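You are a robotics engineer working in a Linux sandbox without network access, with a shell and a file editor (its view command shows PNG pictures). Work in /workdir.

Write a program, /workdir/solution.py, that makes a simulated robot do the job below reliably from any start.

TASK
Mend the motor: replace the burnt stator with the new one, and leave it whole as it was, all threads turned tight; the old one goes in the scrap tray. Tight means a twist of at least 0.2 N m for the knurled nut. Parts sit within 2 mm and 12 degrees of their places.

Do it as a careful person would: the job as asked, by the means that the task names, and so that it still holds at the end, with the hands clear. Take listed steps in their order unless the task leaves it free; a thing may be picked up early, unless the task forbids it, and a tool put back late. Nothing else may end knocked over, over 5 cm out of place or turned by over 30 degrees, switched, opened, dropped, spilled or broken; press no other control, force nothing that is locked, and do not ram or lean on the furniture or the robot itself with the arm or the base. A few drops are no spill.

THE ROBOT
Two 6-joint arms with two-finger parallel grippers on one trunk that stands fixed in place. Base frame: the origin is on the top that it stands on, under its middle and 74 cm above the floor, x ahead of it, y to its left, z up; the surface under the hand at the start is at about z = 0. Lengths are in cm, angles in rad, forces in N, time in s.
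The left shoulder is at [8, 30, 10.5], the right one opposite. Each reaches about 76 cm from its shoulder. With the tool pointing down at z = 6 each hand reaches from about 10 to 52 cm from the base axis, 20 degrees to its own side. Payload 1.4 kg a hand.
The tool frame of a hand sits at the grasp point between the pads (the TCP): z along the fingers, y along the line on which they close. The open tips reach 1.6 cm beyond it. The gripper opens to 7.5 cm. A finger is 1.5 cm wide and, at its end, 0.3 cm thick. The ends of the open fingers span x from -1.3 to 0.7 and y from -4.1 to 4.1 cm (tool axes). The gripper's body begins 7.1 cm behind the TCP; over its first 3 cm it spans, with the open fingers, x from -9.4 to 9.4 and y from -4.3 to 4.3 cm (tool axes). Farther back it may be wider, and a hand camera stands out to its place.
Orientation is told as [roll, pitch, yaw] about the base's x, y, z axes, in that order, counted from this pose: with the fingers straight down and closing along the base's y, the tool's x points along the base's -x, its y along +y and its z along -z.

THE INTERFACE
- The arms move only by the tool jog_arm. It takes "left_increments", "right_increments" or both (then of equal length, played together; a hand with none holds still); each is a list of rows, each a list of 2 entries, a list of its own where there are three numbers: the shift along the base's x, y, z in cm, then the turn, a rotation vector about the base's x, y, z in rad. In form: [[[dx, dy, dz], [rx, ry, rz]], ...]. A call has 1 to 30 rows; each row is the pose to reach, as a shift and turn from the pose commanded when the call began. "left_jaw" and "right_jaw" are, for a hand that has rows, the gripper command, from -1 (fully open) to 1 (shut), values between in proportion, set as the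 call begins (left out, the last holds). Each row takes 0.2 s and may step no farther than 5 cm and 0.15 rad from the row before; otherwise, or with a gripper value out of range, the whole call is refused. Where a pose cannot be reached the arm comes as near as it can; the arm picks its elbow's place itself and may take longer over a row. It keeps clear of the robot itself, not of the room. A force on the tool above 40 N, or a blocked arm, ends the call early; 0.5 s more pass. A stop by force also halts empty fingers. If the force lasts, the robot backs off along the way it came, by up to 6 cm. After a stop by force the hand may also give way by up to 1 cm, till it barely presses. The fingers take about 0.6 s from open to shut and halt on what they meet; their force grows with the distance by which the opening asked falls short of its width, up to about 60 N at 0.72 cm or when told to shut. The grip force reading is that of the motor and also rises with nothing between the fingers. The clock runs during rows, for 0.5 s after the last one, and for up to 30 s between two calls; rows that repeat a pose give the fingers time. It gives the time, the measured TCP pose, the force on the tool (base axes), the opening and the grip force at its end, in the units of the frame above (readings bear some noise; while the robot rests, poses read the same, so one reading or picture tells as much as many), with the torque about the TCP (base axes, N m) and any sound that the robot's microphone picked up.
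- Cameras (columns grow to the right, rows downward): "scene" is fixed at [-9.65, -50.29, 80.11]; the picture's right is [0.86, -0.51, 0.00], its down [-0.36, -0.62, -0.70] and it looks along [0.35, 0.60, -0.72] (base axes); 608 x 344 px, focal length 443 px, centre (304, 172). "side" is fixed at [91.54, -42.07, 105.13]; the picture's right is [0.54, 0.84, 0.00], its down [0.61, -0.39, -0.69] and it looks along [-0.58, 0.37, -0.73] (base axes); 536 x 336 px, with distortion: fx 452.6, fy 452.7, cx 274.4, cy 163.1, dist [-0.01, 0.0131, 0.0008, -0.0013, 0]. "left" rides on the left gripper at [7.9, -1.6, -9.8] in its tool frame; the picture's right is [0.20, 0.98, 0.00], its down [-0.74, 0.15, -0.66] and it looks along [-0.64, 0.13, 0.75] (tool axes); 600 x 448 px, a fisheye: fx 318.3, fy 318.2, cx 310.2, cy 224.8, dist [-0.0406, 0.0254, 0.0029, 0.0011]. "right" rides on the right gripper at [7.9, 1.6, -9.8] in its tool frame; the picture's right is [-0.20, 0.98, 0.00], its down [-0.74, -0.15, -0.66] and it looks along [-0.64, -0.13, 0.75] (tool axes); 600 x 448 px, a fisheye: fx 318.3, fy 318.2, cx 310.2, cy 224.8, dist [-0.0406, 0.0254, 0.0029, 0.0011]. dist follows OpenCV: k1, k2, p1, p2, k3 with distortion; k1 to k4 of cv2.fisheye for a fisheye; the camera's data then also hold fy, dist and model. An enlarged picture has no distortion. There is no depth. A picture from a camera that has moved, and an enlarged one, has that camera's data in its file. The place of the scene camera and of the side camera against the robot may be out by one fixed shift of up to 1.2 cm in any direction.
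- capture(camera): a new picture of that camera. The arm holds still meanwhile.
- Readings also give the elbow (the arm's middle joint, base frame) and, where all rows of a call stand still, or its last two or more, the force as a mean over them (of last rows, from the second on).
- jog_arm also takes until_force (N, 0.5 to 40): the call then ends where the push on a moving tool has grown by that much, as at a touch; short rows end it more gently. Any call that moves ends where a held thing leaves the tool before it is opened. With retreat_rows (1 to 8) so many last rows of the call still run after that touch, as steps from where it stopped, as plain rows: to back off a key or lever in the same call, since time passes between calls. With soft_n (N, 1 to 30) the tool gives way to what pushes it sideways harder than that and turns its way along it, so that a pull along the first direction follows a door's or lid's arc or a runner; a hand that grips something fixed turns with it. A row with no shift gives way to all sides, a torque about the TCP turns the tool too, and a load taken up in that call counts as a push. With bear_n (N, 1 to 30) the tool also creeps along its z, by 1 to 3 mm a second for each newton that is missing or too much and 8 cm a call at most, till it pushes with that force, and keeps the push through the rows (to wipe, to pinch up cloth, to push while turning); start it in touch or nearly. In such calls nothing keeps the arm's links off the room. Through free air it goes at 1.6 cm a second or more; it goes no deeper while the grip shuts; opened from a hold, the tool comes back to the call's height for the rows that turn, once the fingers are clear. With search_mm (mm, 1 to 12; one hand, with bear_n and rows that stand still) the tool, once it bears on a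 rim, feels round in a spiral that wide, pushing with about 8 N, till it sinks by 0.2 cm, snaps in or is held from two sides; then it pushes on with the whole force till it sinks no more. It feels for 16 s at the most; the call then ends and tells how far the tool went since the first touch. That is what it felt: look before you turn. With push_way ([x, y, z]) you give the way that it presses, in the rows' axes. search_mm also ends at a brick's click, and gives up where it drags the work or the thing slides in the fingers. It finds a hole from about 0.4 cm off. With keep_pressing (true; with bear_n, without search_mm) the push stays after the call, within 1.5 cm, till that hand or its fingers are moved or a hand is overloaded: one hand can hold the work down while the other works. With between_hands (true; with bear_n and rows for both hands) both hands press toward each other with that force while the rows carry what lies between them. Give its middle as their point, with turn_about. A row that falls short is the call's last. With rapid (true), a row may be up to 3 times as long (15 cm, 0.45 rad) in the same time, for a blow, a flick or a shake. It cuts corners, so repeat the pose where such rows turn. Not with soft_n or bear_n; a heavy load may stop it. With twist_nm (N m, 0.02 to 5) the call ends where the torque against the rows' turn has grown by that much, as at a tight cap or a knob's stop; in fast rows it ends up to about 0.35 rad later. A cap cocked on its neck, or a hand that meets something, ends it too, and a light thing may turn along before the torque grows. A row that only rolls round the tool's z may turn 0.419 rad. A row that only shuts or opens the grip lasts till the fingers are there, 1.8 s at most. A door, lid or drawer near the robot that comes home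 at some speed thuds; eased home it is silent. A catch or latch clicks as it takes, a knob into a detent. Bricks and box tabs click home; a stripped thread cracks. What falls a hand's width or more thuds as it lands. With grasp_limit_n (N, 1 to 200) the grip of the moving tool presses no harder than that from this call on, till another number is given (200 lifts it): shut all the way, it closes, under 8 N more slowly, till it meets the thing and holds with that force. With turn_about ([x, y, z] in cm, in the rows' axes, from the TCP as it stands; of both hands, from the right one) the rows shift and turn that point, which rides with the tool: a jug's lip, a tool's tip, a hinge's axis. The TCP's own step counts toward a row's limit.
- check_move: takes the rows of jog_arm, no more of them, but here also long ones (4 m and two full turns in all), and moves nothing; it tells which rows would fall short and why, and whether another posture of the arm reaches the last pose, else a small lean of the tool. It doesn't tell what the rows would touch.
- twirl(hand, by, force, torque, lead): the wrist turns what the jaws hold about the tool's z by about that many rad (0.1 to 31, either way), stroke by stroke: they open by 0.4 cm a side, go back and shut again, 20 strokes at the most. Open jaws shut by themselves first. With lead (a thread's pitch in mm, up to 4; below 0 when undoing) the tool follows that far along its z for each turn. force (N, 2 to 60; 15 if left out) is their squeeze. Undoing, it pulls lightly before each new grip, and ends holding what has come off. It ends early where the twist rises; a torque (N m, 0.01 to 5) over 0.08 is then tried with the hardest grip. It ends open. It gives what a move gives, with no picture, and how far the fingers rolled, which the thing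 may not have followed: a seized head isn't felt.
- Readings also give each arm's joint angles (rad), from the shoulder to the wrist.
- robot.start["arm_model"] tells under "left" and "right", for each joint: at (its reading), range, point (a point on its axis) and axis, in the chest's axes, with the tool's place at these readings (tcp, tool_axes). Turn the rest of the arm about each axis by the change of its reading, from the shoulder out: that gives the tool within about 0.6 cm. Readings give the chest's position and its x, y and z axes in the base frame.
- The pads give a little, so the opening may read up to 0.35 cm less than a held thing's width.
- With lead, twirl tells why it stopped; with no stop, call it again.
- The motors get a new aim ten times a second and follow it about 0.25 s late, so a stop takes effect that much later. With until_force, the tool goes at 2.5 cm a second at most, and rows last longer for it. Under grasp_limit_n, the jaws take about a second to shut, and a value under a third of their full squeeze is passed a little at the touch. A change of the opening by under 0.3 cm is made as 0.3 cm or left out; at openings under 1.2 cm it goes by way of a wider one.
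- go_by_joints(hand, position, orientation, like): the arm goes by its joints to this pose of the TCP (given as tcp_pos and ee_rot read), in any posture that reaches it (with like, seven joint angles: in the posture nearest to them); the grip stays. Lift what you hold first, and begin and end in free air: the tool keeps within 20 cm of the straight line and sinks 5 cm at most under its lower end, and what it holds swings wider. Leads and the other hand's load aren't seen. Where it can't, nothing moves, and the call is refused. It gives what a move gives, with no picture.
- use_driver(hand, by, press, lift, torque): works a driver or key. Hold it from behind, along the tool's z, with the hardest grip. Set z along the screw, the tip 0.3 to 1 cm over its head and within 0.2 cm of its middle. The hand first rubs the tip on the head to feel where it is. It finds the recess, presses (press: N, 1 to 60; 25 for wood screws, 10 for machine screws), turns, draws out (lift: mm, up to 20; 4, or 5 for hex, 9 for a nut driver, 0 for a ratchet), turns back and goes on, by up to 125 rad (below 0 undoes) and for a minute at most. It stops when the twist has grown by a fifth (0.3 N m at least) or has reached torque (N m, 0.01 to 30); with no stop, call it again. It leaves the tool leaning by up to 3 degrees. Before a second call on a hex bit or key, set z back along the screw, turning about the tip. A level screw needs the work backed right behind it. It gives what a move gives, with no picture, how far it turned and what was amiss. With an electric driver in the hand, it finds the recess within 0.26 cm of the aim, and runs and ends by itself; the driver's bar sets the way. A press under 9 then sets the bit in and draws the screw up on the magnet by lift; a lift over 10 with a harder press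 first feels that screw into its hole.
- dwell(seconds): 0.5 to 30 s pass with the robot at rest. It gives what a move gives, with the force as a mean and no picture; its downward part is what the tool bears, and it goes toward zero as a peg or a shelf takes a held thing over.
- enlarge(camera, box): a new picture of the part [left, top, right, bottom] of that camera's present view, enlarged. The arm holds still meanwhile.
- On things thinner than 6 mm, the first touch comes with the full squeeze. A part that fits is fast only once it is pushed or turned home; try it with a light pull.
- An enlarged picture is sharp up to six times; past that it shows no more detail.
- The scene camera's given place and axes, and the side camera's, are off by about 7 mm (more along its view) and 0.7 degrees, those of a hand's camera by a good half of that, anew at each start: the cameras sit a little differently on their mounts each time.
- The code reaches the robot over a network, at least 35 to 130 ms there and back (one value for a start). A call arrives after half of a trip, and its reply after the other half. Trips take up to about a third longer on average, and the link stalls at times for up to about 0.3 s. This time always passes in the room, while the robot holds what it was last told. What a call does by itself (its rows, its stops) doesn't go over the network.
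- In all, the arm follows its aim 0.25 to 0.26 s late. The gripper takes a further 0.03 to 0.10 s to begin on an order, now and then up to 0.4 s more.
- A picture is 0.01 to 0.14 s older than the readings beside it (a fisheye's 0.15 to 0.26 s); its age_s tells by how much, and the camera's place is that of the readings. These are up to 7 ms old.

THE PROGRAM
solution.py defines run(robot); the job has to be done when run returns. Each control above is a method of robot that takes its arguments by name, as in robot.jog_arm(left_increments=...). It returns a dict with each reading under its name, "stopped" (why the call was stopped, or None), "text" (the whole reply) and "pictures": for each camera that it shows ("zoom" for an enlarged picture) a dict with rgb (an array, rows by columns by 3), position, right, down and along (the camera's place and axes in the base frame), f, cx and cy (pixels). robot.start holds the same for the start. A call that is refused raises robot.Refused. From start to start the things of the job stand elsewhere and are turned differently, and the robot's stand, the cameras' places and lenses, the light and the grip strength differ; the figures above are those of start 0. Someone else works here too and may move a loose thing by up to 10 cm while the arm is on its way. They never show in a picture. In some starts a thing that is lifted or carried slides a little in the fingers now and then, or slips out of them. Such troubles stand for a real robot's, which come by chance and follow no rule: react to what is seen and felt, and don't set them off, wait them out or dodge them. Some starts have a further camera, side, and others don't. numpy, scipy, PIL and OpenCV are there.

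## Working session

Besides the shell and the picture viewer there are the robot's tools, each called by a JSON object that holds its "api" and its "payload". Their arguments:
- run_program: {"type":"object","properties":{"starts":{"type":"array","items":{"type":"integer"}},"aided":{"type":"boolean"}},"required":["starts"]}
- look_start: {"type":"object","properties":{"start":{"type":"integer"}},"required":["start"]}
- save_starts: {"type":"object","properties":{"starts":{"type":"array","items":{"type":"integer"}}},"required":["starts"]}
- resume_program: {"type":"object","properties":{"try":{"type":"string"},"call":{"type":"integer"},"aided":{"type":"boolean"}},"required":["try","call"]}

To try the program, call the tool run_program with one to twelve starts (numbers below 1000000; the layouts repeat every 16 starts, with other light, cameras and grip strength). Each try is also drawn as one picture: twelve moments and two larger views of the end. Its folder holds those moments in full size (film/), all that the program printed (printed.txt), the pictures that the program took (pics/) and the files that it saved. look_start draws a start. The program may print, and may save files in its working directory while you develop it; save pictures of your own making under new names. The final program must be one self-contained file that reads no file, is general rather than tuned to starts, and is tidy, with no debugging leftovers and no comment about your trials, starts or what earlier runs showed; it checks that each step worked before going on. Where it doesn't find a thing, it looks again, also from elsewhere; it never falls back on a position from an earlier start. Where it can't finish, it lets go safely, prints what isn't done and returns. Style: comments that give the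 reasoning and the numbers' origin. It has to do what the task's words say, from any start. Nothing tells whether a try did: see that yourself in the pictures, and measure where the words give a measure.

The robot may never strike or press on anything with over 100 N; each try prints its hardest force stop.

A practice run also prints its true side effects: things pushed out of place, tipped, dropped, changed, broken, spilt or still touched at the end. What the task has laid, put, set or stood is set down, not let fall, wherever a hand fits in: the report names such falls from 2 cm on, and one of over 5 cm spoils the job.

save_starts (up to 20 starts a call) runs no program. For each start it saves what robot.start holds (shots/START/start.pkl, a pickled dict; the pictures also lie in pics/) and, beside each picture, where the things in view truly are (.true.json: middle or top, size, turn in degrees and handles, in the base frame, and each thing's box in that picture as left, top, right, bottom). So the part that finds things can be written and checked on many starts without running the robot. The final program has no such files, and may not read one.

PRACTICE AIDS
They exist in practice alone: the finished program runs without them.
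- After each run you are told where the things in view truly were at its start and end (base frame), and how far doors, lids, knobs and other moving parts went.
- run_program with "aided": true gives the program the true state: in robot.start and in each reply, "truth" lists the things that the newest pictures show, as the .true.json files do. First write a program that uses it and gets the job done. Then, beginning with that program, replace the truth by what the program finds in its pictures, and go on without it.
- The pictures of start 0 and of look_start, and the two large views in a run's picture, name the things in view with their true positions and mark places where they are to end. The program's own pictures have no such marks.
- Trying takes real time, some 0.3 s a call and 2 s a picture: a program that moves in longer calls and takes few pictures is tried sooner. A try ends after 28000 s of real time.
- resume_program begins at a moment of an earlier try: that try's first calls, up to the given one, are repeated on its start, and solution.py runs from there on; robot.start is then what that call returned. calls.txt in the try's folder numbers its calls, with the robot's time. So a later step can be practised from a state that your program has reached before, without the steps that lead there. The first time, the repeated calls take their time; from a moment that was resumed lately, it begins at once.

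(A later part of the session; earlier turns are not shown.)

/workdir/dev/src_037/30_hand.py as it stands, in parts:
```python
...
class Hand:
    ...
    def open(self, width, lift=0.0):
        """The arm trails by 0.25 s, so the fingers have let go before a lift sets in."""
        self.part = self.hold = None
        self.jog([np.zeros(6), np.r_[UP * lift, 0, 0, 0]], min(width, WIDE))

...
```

{"api": "run_program", "payload": {"starts": [297,301,303,293,294,295], "aided": true}}

```text
start 297: the program ran to its end; ended at 1012 s after 934 calls; force stops 0; side effects: none; picture: runs/038_start297/film.png
truly, at the start (base frame, cm): new stator middle [20.8, 5.6, 1.1], turned -82.0 degrees; brass spacer middle [31.0, 13.0, 7.0], turned -90.0 degrees; purple rotor bell middle [31.0, 13.0, 6.1], turned -90.0 degrees; red collar middle [31.0, 13.0, 8.7], turned -90.0 degrees; knurled nut middle [31.0, 13.0, 9.8], turned -90.0 degrees; burnt stator middle [31.0, 13.0, 5.4], turned -90.0 degrees; mend scrap top [30.6, -9.0, 0.4], turned -125.0 degrees; leaflet middle [55.6, 20.4, 13.3], turned -89.0 degrees; scrap tray middle [30.6, -9.0, 1.1], turned -125.0 degrees
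truly, at the end (base frame, cm): new stator middle [31.0, 13.0, 5.4], turned -90.0 degrees; brass spacer middle [31.0, 13.0, 7.0], turned -90.0 degrees; purple rotor bell middle [31.0, 13.0, 6.2], turned -70.0 degrees; red collar middle [31.8, 34.2, 0.5], turned -59.0 degrees; knurled nut middle [31.0, 13.0, 9.9], turned 115.0 degrees; burnt stator middle [30.6, -9.0, 1.5], turned -179.0 degrees; mend scrap top [30.6, -9.0, 0.4], turned -125.0 degrees; scrap tray middle [30.6, -9.0, 1.1], turned -125.0 degrees; leaflet middle [55.6, 20.4, 13.3], turned -89.0 degrees

start 301: the program ran to its end; ended at 1007 s after 994 calls; force stops 0; side effects: none; picture: runs/038_start301/film.png
truly, at the start (base frame, cm): new stator middle [36.8, 8.7, 1.1], turned -120.0 degrees; brass spacer middle [36.0, 23.0, 7.0], turned -90.0 degrees; purple rotor bell middle [36.0, 23.0, 6.1], turned -90.0 degrees; red collar middle [36.0, 23.0, 8.7], turned -90.0 degrees; knurled nut middle [36.0, 23.0, 9.8], turned -90.0 degrees; burnt stator middle [36.0, 23.0, 5.4], turned -90.0 degrees; mend scrap top [23.2, -7.2, 0.4], turned -92.0 degrees; leaflet middle [55.1, 32.4, 13.3], turned -89.0 degrees; scrap tray middle [23.2, -7.2, 1.1], turned -92.0 degrees
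truly, at the end (base frame, cm): new stator middle [36.0, 23.0, 5.4], turned -90.0 degrees; brass spacer middle [36.0, 23.0, 7.0], turned -90.0 degrees; purple rotor bell middle [36.0, 23.0, 6.2], turned -70.0 degrees; red collar middle [30.2, 43.4, 0.5], turned -60.0 degrees; knurled nut middle [36.0, 23.0, 9.9], turned 166.0 degrees; burnt stator middle [23.4, -7.1, 1.5], turned 150.0 degrees; mend scrap top [23.2, -7.2, 0.4], turned -92.0 degrees; leaflet middle [55.1, 32.4, 13.3], turned -89.0 degrees; scrap tray middle [23.2, -7.2, 1.1], turned -92.0 degrees

start 303: the program ran to its end; ended at 1091 s after 1033 calls; force stops 0; side effects: none; picture: runs/038_start303/film.png
truly, at the start (base frame, cm): new stator middle [24.8, 21.0, 1.1], turned -124.0 degrees; brass spacer middle [36.0, 18.0, 7.0], turned -90.0 degrees; purple rotor bell middle [36.0, 18.0, 6.1], turned -90.0 degrees; red collar middle [36.0, 18.0, 8.7], turned -90.0 degrees; knurled nut middle [36.0, 18.0, 9.8], turned -90.0 degrees; burnt stator middle [36.0, 18.0, 5.4], turned -90.0 degrees; mend scrap top [38.2, -17.5, 0.4], turned -80.0 degrees; scrap tray middle [38.2, -17.5, 1.1], turned -80.0 degrees; leaflet middle [55.9, 21.9, 13.3], turned -101.0 degrees
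truly, at the end (base frame, cm): new stator middle [36.0, 18.0, 5.4], turned -90.0 degrees; brass spacer middle [36.0, 18.0, 7.0], turned -90.0 degrees; purple rotor bell middle [36.0, 18.0, 6.2], turned -71.0 degrees; red collar middle [33.6, 40.4, 0.5], turned -28.0 degrees; knurled nut middle [36.0, 18.0, 9.9], turned 155.0 degrees; burnt stator middle [38.4, -17.6, 1.5], turned -149.0 degrees; mend scrap top [38.2, -17.5, 0.4], turned -80.0 degrees; scrap tray middle [38.2, -17.5, 1.1], turned -80.0 degrees; leaflet middle [55.9, 21.9, 13.3], turned -101.0 degrees

start 293: the program ran to its end; ended at 1748 s after 1607 calls; force stops 0; side effects: none; picture: runs/038_start293/film.png
truly, at the start (base frame, cm): new stator middle [37.3, 4.8, 1.1], turned 90.0 degrees; brass spacer middle [36.0, 18.0, 7.0], turned -90.0 degrees; purple rotor bell middle [36.0, 18.0, 6.1], turned -90.0 degrees; red collar middle [36.0, 18.0, 8.7], turned -90.0 degrees; knurled nut middle [36.0, 18.0, 9.8], turned -90.0 degrees; burnt stator middle [36.0, 18.0, 5.4], turned -90.0 degrees; mend scrap top [37.9, -10.3, 0.4], turned -8.0 degrees; leaflet middle [56.2, 24.2, 13.3], turned -91.0 degrees; scrap tray middle [37.9, -10.3, 1.1], turned -8.0 degrees
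truly, at the end (base frame, cm): new stator middle [36.0, 17.9, 5.4], turned -99.0 degrees; brass spacer middle [36.0, 18.0, 7.0], turned -177.0 degrees; purple rotor bell middle [36.0, 18.0, 6.1], turned -179.0 degrees; red collar middle [36.0, 18.0, 8.7], turned 140.0 degrees; knurled nut middle [36.0, 18.0, 9.8], turned -67.0 degrees; mend scrap top [37.9, -10.3, 0.4], turned -8.0 degrees; leaflet middle [56.2, 24.2, 13.3], turned -91.0 degrees; scrap tray middle [37.9, -10.3, 1.1], turned -8.0 degrees

start 294: the program ran to its end; ended at 1801 s after 1569 calls; force stops 0; side effects: none; picture: runs/038_start294/film.png
truly, at the start (base frame, cm): new stator middle [45.3, 12.4, 1.1], turned 69.0 degrees; brass spacer middle [36.0, 18.0, 7.0], turned -90.0 degrees; purple rotor bell middle [36.0, 18.0, 6.1], turned -90.0 degrees; red collar middle [36.0, 18.0, 8.7], turned -90.0 degrees; knurled nut middle [36.0, 18.0, 9.8], turned -90.0 degrees; burnt stator middle [36.0, 18.0, 5.4], turned -90.0 degrees; mend scrap top [41.1, -7.0, 0.4], turned 162.0 degrees; leaflet middle [60.9, 23.0, 13.3], turned -90.0 degrees; scrap tray middle [41.1, -7.0, 1.1], turned 162.0 degrees
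truly, at the end (base frame, cm): new stator middle [36.0, 18.0, 5.4], turned -96.0 degrees; brass spacer middle [36.0, 18.0, 7.0], turned -131.0 degrees; purple rotor bell middle [36.0, 18.0, 6.1], turned -129.0 degrees; red collar middle [36.0, 18.0, 8.7], turned -166.0 degrees; knurled nut middle [36.0, 18.0, 9.8], turned 4.0 degrees; burnt stator middle [40.6, -8.2, 1.5], turned -149.0 degrees; mend scrap top [41.1, -7.0, 0.4], turned 162.0 degrees; scrap tray middle [41.1, -7.0, 1.1], turned 162.0 degrees; leaflet middle [60.9, 23.0, 13.3], turned -90.0 degrees

start 295: the program ran to its end; ended at 1767 s after 1671 calls; force stops 0; side effects: none; picture: runs/038_start295/film.png
truly, at the start (base frame, cm): new stator middle [28.0, -3.6, 1.1], turned 121.0 degrees; purple rotor bell middle [36.0, 8.0, 6.1], turned -90.0 degrees; red collar middle [36.0, 8.0, 8.7], turned -90.0 degrees; knurled nut middle [36.0, 8.0, 9.8], turned -90.0 degrees; burnt stator middle [36.0, 8.0, 5.4], turned -90.0 degrees; mend scrap top [37.9, -26.4, 0.4], turned -70.0 degrees; scrap tray middle [37.9, -26.4, 1.1], turned -70.0 degrees; leaflet middle [54.0, 21.8, 13.3], turned -89.0 degrees
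truly, at the end (base frame, cm): new stator middle [36.0, 7.9, 5.4], turned -99.0 degrees; brass spacer middle [36.0, 8.0, 7.0], turned -172.0 degrees; purple rotor bell middle [36.0, 8.0, 6.1], turned -176.0 degrees; red collar middle [36.0, 8.1, 8.7], turned 146.0 degrees; knurled nut middle [36.0, 8.0, 9.8], turned -53.0 degrees; burnt stator middle [38.0, -26.4, 1.5], turned 179.0 degrees; mend scrap top [37.9, -26.4, 0.4], turned -70.0 degrees; scrap tray middle [37.9, -26.4, 1.1], turned -70.0 degrees; leaflet middle [54.0, 21.8, 13.3], turned -89.0 degrees
```

```bash
cd /workdir/runs; for d in 038_*; do echo "== $d"; grep -E "EXP|heard" $d/log.txt | grep -v "jog.*\]$" | sed 's/.*EXP//' | cut -c1-420; done
```

```text
== 038_start293
 long 51/9:29 78/27:47 98/43:58 116/58:65 125/66:66 135/74:64 142/80:70 148/85:73 152/89:66 157/94:70 161/97:69 163/100:71 166/103:69 168/105:72 169/107:70 171/109:69
== 038_start294
 long 29/8:65 41/15:65 48/21:66 56/27:72 62/32:72 67/35:70 70/38:69 73/41:68 75/43:66 77/45:67 80/48:70 82/50:72 84/53:70 86/55:73 87/57:74 89/59:72
== 038_start295
 long 43/8:23 71/24:34 91/41:51 104/52:51 115/61:55 123/68:59 130/74:59 136/79:60 142/84:60 147/88:62 150/91:66 155/95:71 157/98:61 159/100:60 160/102:57 163/104:64
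== 038_start297
 bare -1 -22:3 -19:4 -16:0 -13:2 -11:2 -8:2 -6:4 -3:1 0:1 2:3 5:4 8:1 10:1 13:7 15:9 18:8 20:14 22:18 25:20 27:24 29:26 32:28 34:28 36:28 37:43 37:64 37:70
 bare 1 37:40 37:1 37:17 37:28 34:30 32:29 29:29 26:27 24:20 21:21 17:13 15:11 11:10 9:5 5:2 2:7 0:8 -3:6 -6:5 -9:4 -12:7 -15:7 -18:9 -20:4 -24:4 -26:5 -29:9 -32:5 -35:7 -38:5 -41:6 -44:5 -47:6 -49:9 -52:7 -55:1
== 038_start301
 bare -1 -20:5 -17:7 -14:12 -11:7 -8:7 -6:10 -3:8 0:3 3:7 6:9 8:12 11:6 14:8 17:9 19:13 22:23 25:22 27:24 30:30 32:31 35:35 38:32 40:39 41:50 41:60 41:61
 bare 1 41:21 41:15 41:15 41:23 40:32 37:33 35:34 32:27 29:26 26:25 23:17 20:12 17:7 14:8 11:8 8:4 5:5 2:7 -1:8 -4:9 -7:4 -10:6 -13:6 -15:10 -19:6 -22:7 -24:7 -28:5 -31:5 -34:10 -37:10 -40:4 -42:11 -45:7 -48:10 -50:6
== 038_start303
 bare -1 -22:2 -20:7 -17:6 -14:3 -12:5 -9:5 -6:5 -3:3 0:2 2:0 5:6 8:3 10:2 12:5 15:9 17:10 19:13 21:18 23:23 26:18 28:22 30:31 32:25 34:28 37:31 38:38 38:50 38:55 38:57 38:46 38:45 38:33 38:28 38:22 38:28 38:36 38:46 38:59
 bare 1 38:23 38:5 38:17 37:36 34:34 32:33 29:33 26:26 22:25 20:17 17:15 14:10 11:9 8:5 5:8 2:7 -1:6 -4:9 -7:7 -10:9 -12:10 -15:7 -18:4 -21:11 -24:8 -26:7 -30:6 -32:11 -35:2 -38:9 -41:7 -44:8 -47:6 -49:4 -52:4 -55:7
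```

```bash
cd /workdir/runs
python3 - <<'E'
import re,glob
rows=[]
for d in sorted(glob.glob('03[4-7]_*')+glob.glob('02[56]_*')):
    L=open(d+'/log.txt').read()
    if 'TWIST True' not in L: continue
    T=L[L.rindex(' rests '):];j=T.index('STRAIN')
    looks=re.findall(r'look nut.*z(\S+) y(\S+) t',T[:j]);after=re.search(r'look nut.*z(\S+) y(\S+) t',T[j:])
    st=re.search(r'STRAIN (.*)',T)[1];st=[float(x) for x in re.findall(r'[\d.]+',st)]
    stop=re.findall(r'stopped in row (\d+)',T[:j])
    rows.append((float(looks[-1][0]),(float(looks[-1][1])-float(after[2]))%360,d[:3]+d[-4:].replace('t','_'),max(st[:6]),stop))
print('; '.join(f'{z} {a:.0f} {n} {m:.2f} {",".join(s)}' for z,a,n,m,s in sorted(rows)))
E
```

```text
9.15 6 035_267 0.26 3; 9.15 12 025_241 0.47 3; 9.15 13 025_225 0.32 3; 9.15 15 035_263 0.40 3; 9.15 15 036_279 0.42 3; 9.15 15 037_289 0.43 3; 9.15 17 037_284 0.23 3; 9.15 17 037_290 0.37 3; 9.15 18 026_255 0.37 3; 9.15 19 026_249 0.40 3; 9.15 19 026_258 0.36 3; 9.15 19 035_268 0.45 3; 9.15 19 035_271 0.38 4; 9.15 19 037_287 0.34 3; 9.15 20 025_239 0.36 3; 9.15 21 026_253 0.37 3; 9.15 21 035_270 0.37 3; 9.15 21 036_275 0.37 4; 9.15 21 036_278 0.35 3; 9.15 22 036_282 0.41 3; 9.15 22 037_266 0.34 3; 9.15 23 026_252 0.45 4; 9.15 23 035_244 0.38 3; 9.15 23 036_276 0.42 3; 9.15 23 037_277 0.42 3; 9.15 23 037_288 0.41 3; 9.15 24 025_216 0.38 3; 9.15 24 025_245 0.39 3; 9.15 24 037_285 0.41 3; 9.15 25 035_262 0.37 3; 9.15 25 035_265 0.35 3; 9.15 25 036_266 0.38 4; 9.15 25 036_281 0.38 3; 9.15 25 037_283 0.32 4; 9.15 25 037_291 0.40 3; 9.15 26 025_246 0.42 3; 9.15 27 025_243 0.31 3; 9.15 39 026_254 0.42 5; 9.15 39 034_259 0.34 5; 9.15 50 037_286 0.26 6; 9.15 55 036_277 0.29 8; 9.15 58 034_244 0.41 7; 9.25 24 035_269 0.37 4; 9.25 25 026_248 0.48 3; 9.25 26 034_248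 0.34 5; 9.25 26 036_264 0.36 4; 9.25 27 025_240 0.43 4; 9.25 27 034_261 0.38 3; 9.25 28 025_237 0.35 4; 9.25 28 025_238 0.42 4; 9.25 28 025_244 0.47 4; 9.25 31 035_272 0.41 4; 9.25 42 036_280 0.38 6; 9.25 53 026_256 0.44 7; 9.25 62 034_260 0.39 8; 9.25 73 025_242 0.41 9; 9.25 75 037_292 0.39 10; 9.25 80 034_250 0.39 11; 9.25 108 036_273 0.10 ; 9.25 122 026_250 0.30 16; 9.25 168 026_247 0.30 23; 9.25 173 036_274 0.37 23; 9.25 175 026_251 0.31 23; 9.25 175 026_257 0.38 23
```

```bash
cd /workdir/dev; ls; wc -l src/*
```

```text
an1.py
an2.py
an3.py
an4.py
an5.py
an6.py
an7.py
an8.py
b0.sh
ba1.py
ba2.py
ba3.py
ba4.py
ba5.py
ba6.py
bt.py
build.py
c.py
core.py
dbg.py
dbg2.py
e1.py
e2.py
e3.py
e4.py
e5.py
ed.py
err.pkl
ev.py
ev2.py
exp.py
exp0.py
exp_audit.py
exp_disassembly.py
exp_lay.py
exp_thread.py
exp_tw.py
exp_twist.py
exp_twist2.py
exp_twist3.py
exp_twist4.py
exp_twist5.py
exp_twist6.py
exp_twist7.py
exp_upset.py
f1.py
f2.py
k2.py
lg.sh
lib.py
lint.py
nutz.py
ov.py
plate0.py
pv.py
sh.py
sm.sh
src
src_025
src_026
src_037
t.py
t2.py
tints.pkl
tn.py
vw.py
   97 src/10_geom.py
  245 src/20_view.py
  274 src/25_models.py
  196 src/27_bench.py
  207 src/30_hand.py
  297 src/40_look.py
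  241 src/50_handle.py
  377 src/60_job.py
 1934 total
```

```bash
cd /workdir/dev; cat src/60_job*
```

```text
# ---- The job ----

LEAD = 0.125 / (2 * np.pi)  # cm that the nut travels for each rad: the shaft is an M8
TIGHT = 0.34  # N m: the 0.2 that is asked for, and the wrist's friction of up to 0.14
FIRM = 0.55  # N m: about as much as the hardest grip passes on before the fingers slide
DRAG = 0.35  # rad that the nut turns the bell along in coming tight; the bell is put on so far ahead


class Job(Handler):
    """The steps. Each tells whether it has worked, and can be begun again from whatever it has left."""

    def persist(self, step, part):
        """Do a step until it has worked; a part that slips out or falls over is got back first."""
        remedy = None
        for _ in range(9):
            try:
                if remedy:
                    remedy(part)
                remedy = None
                if step(part):
                    return
            except Slipped as slip:  #D
                note("SLIPPED", slip)  #D
                remedy = self.recover  #D
            except Slipped:
                remedy = self.recover
            except Missing:
                note("MISSING", part.name)  #D
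                if remedy == self.stand_up and not part.place:
                    raise
                remedy = self.stand_up
        raise Trouble("%s does not work out for the %s" % (step.__name__.replace("_", " "), part.name))

    def recover(self, part):
        """Open the empty fingers, and find the part that should have been in them."""
        self.busy.open(jaws_for(part))
        self.seek(part)

    def measure(self, hand):
        """Where the held part is, by fresh looks at the motor and at the part."""
        if self.sight(hand):
            self.inspect(hand)
        return hand.pose @ hand.hold

    def aim(self, hand, z):
        """Bring the held part down to the height z, centred and upright over the shaft."""
        home = hand.part.home
        for i in range(14):
            now = self.measure(hand)
            note("  aim", z, now.p - home.p * [1, 1, 0], np.degrees(now.to(home)[3:]))  #D
            # The chamfers take up 0.2 cm; the longer it takes, the more of that is used.
            if now.p[2] < z + 0.2 and apart(now.p, home.p) < 0.05 + 0.007 * i and now.lean < 0.012 + 0.001 * i:
                return
            goal = Pose(home.R, np.r_[home.p[:2], z + 0.45 * max(now.p[2] - z - 0.1, 0)])
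            hand.follow([goal @ hand.hold.inv], step=0.8)

    def slip_on(self, hand):
        """Lower the held part along the shaft; tells whether it has come to rest on its seat."""
        part = hand.part
        for gate in part.gates:
            # A part that is caught on an edge is lifted off it, aimed anew and pressed a little harder.
            for attempt in range(4):
                self.aim(hand, gate + 0.3)
                pressed = self.lower(hand, (hand.pose @ hand.hold).p[2] - gate + 0.6, 0.6 + 0.2 * attempt)
                note("  gate", gate, (hand.pose @ hand.hold).p[2], pressed)  #D
                if (hand.pose @ hand.hold).p[2] < gate - 0.45:
                    break
                hand.shift(UP * (pressed + 0.8))
            else:
                return False
        pressed = 0
        for _ in range(3):
            pressed += self.lower(hand, (hand.pose @ hand.hold).p[2] - part.seat + 1, 0.7)
            z = self.measure(hand).p[2]
            note("  seat", part.name, (hand.pose @ hand.hold).p - part.home.p, pressed)  #D
            if z < part.seat + 0.1:
                self.let_go(hand, pressed)
                return True
        hand.shift(UP * pressed)
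        return False

    def seated(self, part):
        """Look whether a part is in its place: within 1.5 mm in height and 8 degrees in its turn."""
        hand, home = self.fitter, part.home
        part.place = home
        above = self.busy is hand and apart(hand.pose.p, home.p) <= 2
        if not (above and self.sight(hand) and self.look(hand, part, 1.0)):
            self.seek(part)
        note("SEATED?", part.name, part.place.p - home.p, np.degrees(wrap(part.place.yaw - home.yaw)))  #D
        return np.linalg.norm(part.place.p - home.p) < 0.15 and abs(wrap(part.place.yaw - home.yaw)) < 0.14

    def take_off(self, part):
        """Lift a part off the shaft and stand it on the table."""
        if self.bench.on_motor(part.place):
            wanted = self.motor_grips(part)
            self.park(self.fetch(part, wanted), self.tray_grips() if part is self.burnt else wanted)
        return not self.bench.on_motor(part.place)

    def put_on(self, part):
        """Bring a part to its seat, unless it is there."""
        if self.bench.on_motor(part.place) and self.seated(part):
            return True
        wanted = self.motor_grips(part)
        hand = self.fetch(part, wanted)
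        note("PUT ON", part.name)  #D
        self.travel(hand, part.home @ hand.hold.inv)
        if not self.slip_on(hand):
            self.park(hand, wanted)
            return False
        return self.seated(part)

    def bell_turn(self, pose):
        """By how much the bell is turned against a pose, to about a degree. What sits on it hides its far half."""
        view = self.fitter.picture(pose(UP * self.bell.height), 3.5)
        return self.bell.turn(view, view.pose.inv @ pose, 0, np.pi / 2)

    def note_bell(self):
        """See how the bell is turned while the nut still holds it; later, a touch would spin it."""
        bell = self.bell
        if not self.look_on_shaft(self.nut, self.nut.home.R):
            raise Trouble("the nut is not to be seen")
        bell.place = bell.home @ Pose(spin(self.bell_turn(bell.home)))
        bell.home = bell.place @ Pose(spin(DRAG))

    def note_key(self):
        """See how the burnt stator's keyway is turned; the new one has to be turned alike."""
        burnt = self.burnt
        if not self.look_on_shaft(burnt, burnt.home.R):
            raise Trouble("the burnt stator is not to be seen")
        burnt.home = self.new.home = Pose(burnt.place.R, burnt.home.p)

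    def put_on_bell(self, collar):
        """Put the collar on the bell; if that has spun the bell by over 10 degrees, both are put on anew."""
        bell = self.bell
        if not self.put_on(collar):
            return False
        turn = self.bell_turn(bell.home)
        note("BELL TURN", np.degrees(turn), dev_yaws())  #D
        bell.place = bell.home @ Pose(spin(turn))
        if abs(turn) > 0.175:
            self.persist(self.take_off, collar)
            self.persist(self.put_on, bell)
        return abs(turn) <= 0.175

    def tray_hand(self):
        return min(self.hands, key=lambda hand: apart(hand.base, self.bench.tray.p))

    def tray_place(self, grip):
        """The best place on the tray's floor for the burnt stator in this grip, with its effort."""
        floor = [self.bench.tray([x, y, FLOOR]) for x, y in ((0, 0), (2, 0), (-2, 0), (0, 1.3), (0, -1.3))]
        return min(((0.3 * apart(p, floor[0]) + self.effort(self.burnt, place, grip), place)
                    for p in floor for place in all_ways_round(p)), key=lambda c: c[0])

    def tray_grips(self):
        """It may stand any way round in the tray, so only the hand's lean matters."""
        hand = self.tray_hand()
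        efforts = {pitch: self.tray_place(Grip(hand, 0, pitch))[0] for pitch in PITCHES}
        grips = {grip: efforts[grip.pitch] for grip in all_grips(self.burnt, [hand]) if efforts[grip.pitch] < np.inf}
        if not grips:
            raise Trouble("the scrap tray is out of reach")
        return grips

    def throw_out(self, part):
        """Stand a part in the tray, unless a look shows that it is in there."""
        def red(view, cells):
            """Whether these cells show the tray's floor: the tray is loose, and may have been moved."""
            image = overhead(view, FLOOR)
            seen = cells & (image.mean(2) > 0)
            note("  red", seen.sum(), (tint(image)[seen][:, 0] > 0.3).mean())  #D
            return seen.any() and (tint(image)[seen][:, 0] > 0.3).mean() > 0.8

        hand = self.tray_hand()
        self.find_tray([hand])
        if self.bench.level(part.place.p) == FLOOR and not self.look(hand, part, 1.6):
            self.seek(part)
        if self.bench.level(part.place.p) != FLOOR:
            hand = self.fetch(part, self.tray_grips())
            if not self.set_down(hand, self.tray_place(hand.grip)[1], red):
                self.park(hand, self.tray_grips())
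        return self.bench.level(part.place.p) == FLOOR

    def swing(self):
        """Half of the widest stroke that the wrist can make round the nut."""
        radius = round(apart(self.bench.motor.p, self.fitter.base))
        for half in (1.625, 1.5, 1.25, 1.0):
            if all(self.fitter.slack(radius, z, s * half, PITCHES[0]) > 0.06 for s in (-1, 1) for z in (9, TRAVEL)):
                return half
        return 0.75

    def turn_nut(self, angle, **options):
        """Swing the hand round the shaft, following the thread."""
        hand, axis = self.fitter, Pose(None, self.bench.motor.p)
        return hand.follow([axis @ Pose(spin(a), UP * LEAD * a) @ axis.inv @ hand.pose
                            for a in np.linspace(0, angle, int(abs(angle) / 0.135) + 2)[1:]], **options)

    def grip_nut(self, end):
        """Shut the fingers on the nut, with the hand at one end (1 or -1) of its stroke."""
        hand, nut, motor = self.fitter, self.nut, self.bench.motor
        yaw = hand.bearing(motor.p) + end * self.swing()
        goal = stance(motor(UP * (nut.place.p[2] + nut.grip)), yaw)
        if apart(hand.pose(UP * FINGER), motor.p) > 0.8 or self.busy is not hand:
            self.travel(hand, goal, jaws_for(nut))
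        else:
            back = wrap(yaw - hand.bearing(motor.p)) - wrap(hand.pose.yaw - hand.bearing(motor.p))
            tips = motor(UP * hand.pose(UP * FINGER)[2])
            hand.follow([stance(tips, yaw - a) for a in np.linspace(back, 0, int(abs(back) / 0.135) + 2)[1:]])
        self.sight(hand)
        if not self.look(hand, nut, 0.8):
            if not self.look_on_shaft(nut, nut.place.R):
                return False
            self.travel(hand, goal, jaws_for(nut))
            self.sight(hand)
        hand.settle(stance(motor(UP * (nut.place.p[2] + nut.grip)), yaw), 0.12)
        # At 45 N the fingers slide on the nut at about 0.4 N m, which spares the thread.
        return hand.shut(nut, 45)

    def nut_comes_away(self):
        """Pull lightly: on its thread the nut gives under 1 mm, a free one comes along."""
        hand = self.fitter
        z = hand.pose.p[2]
        hand.shift(UP * 0.8, 0.3)
        if 0.15 < hand.pose.p[2] - z < 0.45:
            hand.shift(UP * 0.4, 0.3)
            hand.shift(-UP * 0.4 * (hand.pose.p[2] - z < 0.45))
        note("  pull", hand.pose.p[2] - z)  #D
        if hand.pose.p[2] - z > 0.45:
            return True
        hand.shift(-UP * 0.8, 0.3)
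        return False

    def unscrew(self, nut):
        """Turn the nut off stroke by stroke, and stand it on the table."""
        hand = self.fitter
        # Its 7.5 mm of thread take six turns; strokes for more than twice that are allowed.
        for _ in range(int(45 / self.swing())):
            if not self.bench.on_motor(nut.place):
                return True
            if not self.grip_nut(-1):
                self.recover(nut)
                continue
            hold = hand.pose.inv @ Pose(spin(hand.pose.yaw), nut.place.p)
            self.turn_nut(2 * self.swing())
            # The thread ends 0.5 mm under the tip.
            if nut.place.p[2] > TIP - 0.5 and self.nut_comes_away():
                hand.part, hand.grip, hand.hold, nut.place = nut, Grip(hand, 0, PITCHES[0]), hold, None
                self.rise(hand)
                self.park(hand, {hand.grip: 0})
                return True
            hand.open(jaws_for(nut))
        return False

    def start_nut(self, nut):
        """Set the nut on the shaft's tip and turn it until the thread holds it."""
        wanted = {Grip(self.fitter, 0, PITCHES[0]): 0}
        hand = self.fetch(nut, wanted)
        nut.home = Pose(spin(hand.bearing(nut.home.p) + self.swing()), nut.home.p)
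        note("START NUT")  #D
        for _ in range(3):
            self.travel(hand, nut.home @ hand.hold.inv)
            self.aim(hand, TIP + 0.3)
            pressed = self.lower(hand, 1.2, 0.4)
            note("  rests", self.measure(hand).p, pressed)  #D
            self.turn_nut(-2 * self.swing(), twist_nm=TIGHT)
            hand.shift(UP * pressed)
            if not self.nut_comes_away():
                nut.place = Pose(None, self.bench.motor(UP * TIP))
                hand.open(jaws_for(nut))
                return True
        self.park(hand, wanted)
        return False

    def strain(self, most, steps):
        """Turn on with the hardest grip in steps that add up to 0.14 N m each, and wait instead
        while the twist is over the most. Gives the greatest twist that is met."""
        hand, twists = self.fitter, [0.0]
        hand.shut(self.nut, 60)
        while len(twists) <= steps and wrap(hand.pose.yaw - hand.bearing(self.bench.motor.p)) > -self.swing():
            if twists[-1] < most:
                self.turn_nut(-0.04)
            twists.append(hand.twist(0.5 if twists[-1] < most else 1.5))
        note("STRAIN", *twists)  #D
        return max(twists)

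    def tighten(self, nut):
        """Bring the nut from its first firm touch to its stop; tells whether it is tight there.

        At first most of the twist is only friction on the clamped parts, which creep round under
        it, so that the twist does not last. It is therefore held, grip after grip, until the bell
        has been dragged back to its old turn, which takes the nut some 50 degrees past the touch.
        A step drags the bell by under a degree, so the last grips are kept short."""
        twists = []
        while len(twists) < 8 and self.grip_nut(1):
            ahead = self.bell_turn(self.bell.place @ Pose(spin(-DRAG)))
            note("AHEAD", np.degrees(ahead), dev_yaws())  #D
            if twists and ahead < 0.035:
                break
            twists.append(self.strain(FIRM, np.clip(11 + 40 * ahead, 8, 20)))
            self.fitter.open(jaws_for(nut))
        self.fitter.open(jaws_for(nut))
        return max(twists[-2:], default=0) > TIGHT and self.seated(nut)

    def screw_on(self, nut):
        """Run the nut down stroke by stroke until it meets the collar, and tighten it."""
        if not self.bench.on_motor(nut.place) and not self.start_nut(nut):
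            return False
        for stroke in range(int(45 / self.swing())):
            if not self.grip_nut(1):
                self.recover(nut)
                return False
            over = nut.place.p[2] - nut.seat
            # When it looks seated, half of the wrist's range is kept for feeling whether it is.
            last = over < 0.03
            stopped = self.turn_nut(-self.swing() * (1 if last else 2), twist_nm=0.25)
            twist = self.strain(TIGHT, 10) if stopped or last else 0
            note("TWIST", bool(stopped), twist, over)  #D
            self.fitter.open(jaws_for(nut))
            if twist > TIGHT and over < 0.2:
                return self.tighten(nut)
            # Stiff far above its seat, or not sinking: it sits askew and has to come off again.
            if twist > TIGHT or over > 0.6 and stroke * self.swing() > 9:
                self.unscrew(nut)
                return False
        return False

    def steps(self):
        """What has to be done, in its order."""
        nut, collar, bell, spacer, burnt, new = self.bench.parts
        yield "find the things", self.get_bearings
        yield "see how the bell is turned", self.note_bell
        yield "unscrew the nut", partial(self.persist, self.unscrew, nut)
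        for part in collar, bell, spacer:
            yield "take off the " + part.name, partial(self.persist, self.take_off, part)
        yield "see how the burnt stator is turned", self.note_key
        yield "take off the burnt stator", partial(self.persist, self.take_off, burnt)
        yield "put the burnt stator in the tray", partial(self.persist, self.throw_out, burnt)
        for part in new, spacer, bell:
            yield "put on the " + part.name, partial(self.persist, self.put_on, part)
        yield "put on the collar", partial(self.persist, self.put_on_bell, collar)
        yield "screw the nut on tight", partial(self.persist, self.screw_on, nut)
        yield "see that the burnt stator is still in the tray", partial(self.persist, self.throw_out, burnt)

    def stand_back(self):
        """Put down what is still held, and take the hands away."""
        hand = self.busy
        if not hand:
            return
        with suppress(Trouble):
            if hand.part:
                self.park(hand, {hand.grip: 0})
            else:
                hand.open(max(hand.opening, 5))
        if hand.part:  # no better place was found than the one right under the hand
            self.let_go(hand, self.lower(hand, hand.pose(UP * FINGER)[2] + 0.5, 0.4))
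        self.rest()


def run(robot):
    """Do the steps in turn; where one cannot be done, say what is left and let go."""
    robot = Spy(robot)  #D
    job = Job(robot)
    steps = list(job.steps())
    steps = dev_steps(job, steps)  #D
    try:
        while steps:
            note("STEP", steps[0][0])  #D
            steps[0][1]()
            steps.pop(0)
            dev_save(job, len(steps))  #D
    except Exception as trouble:  # whatever has stopped the work, the hands still have to let go
        note(__import__("traceback").format_exc())  #D
        print("Stopped: %s. Not done: %s." % (trouble, "; ".join(name for name, _ in steps)))
    try:
        job.stand_back()
    except (Trouble, robot.Refused) as trouble:
        print("The hands are not clear: %s." % trouble)
```

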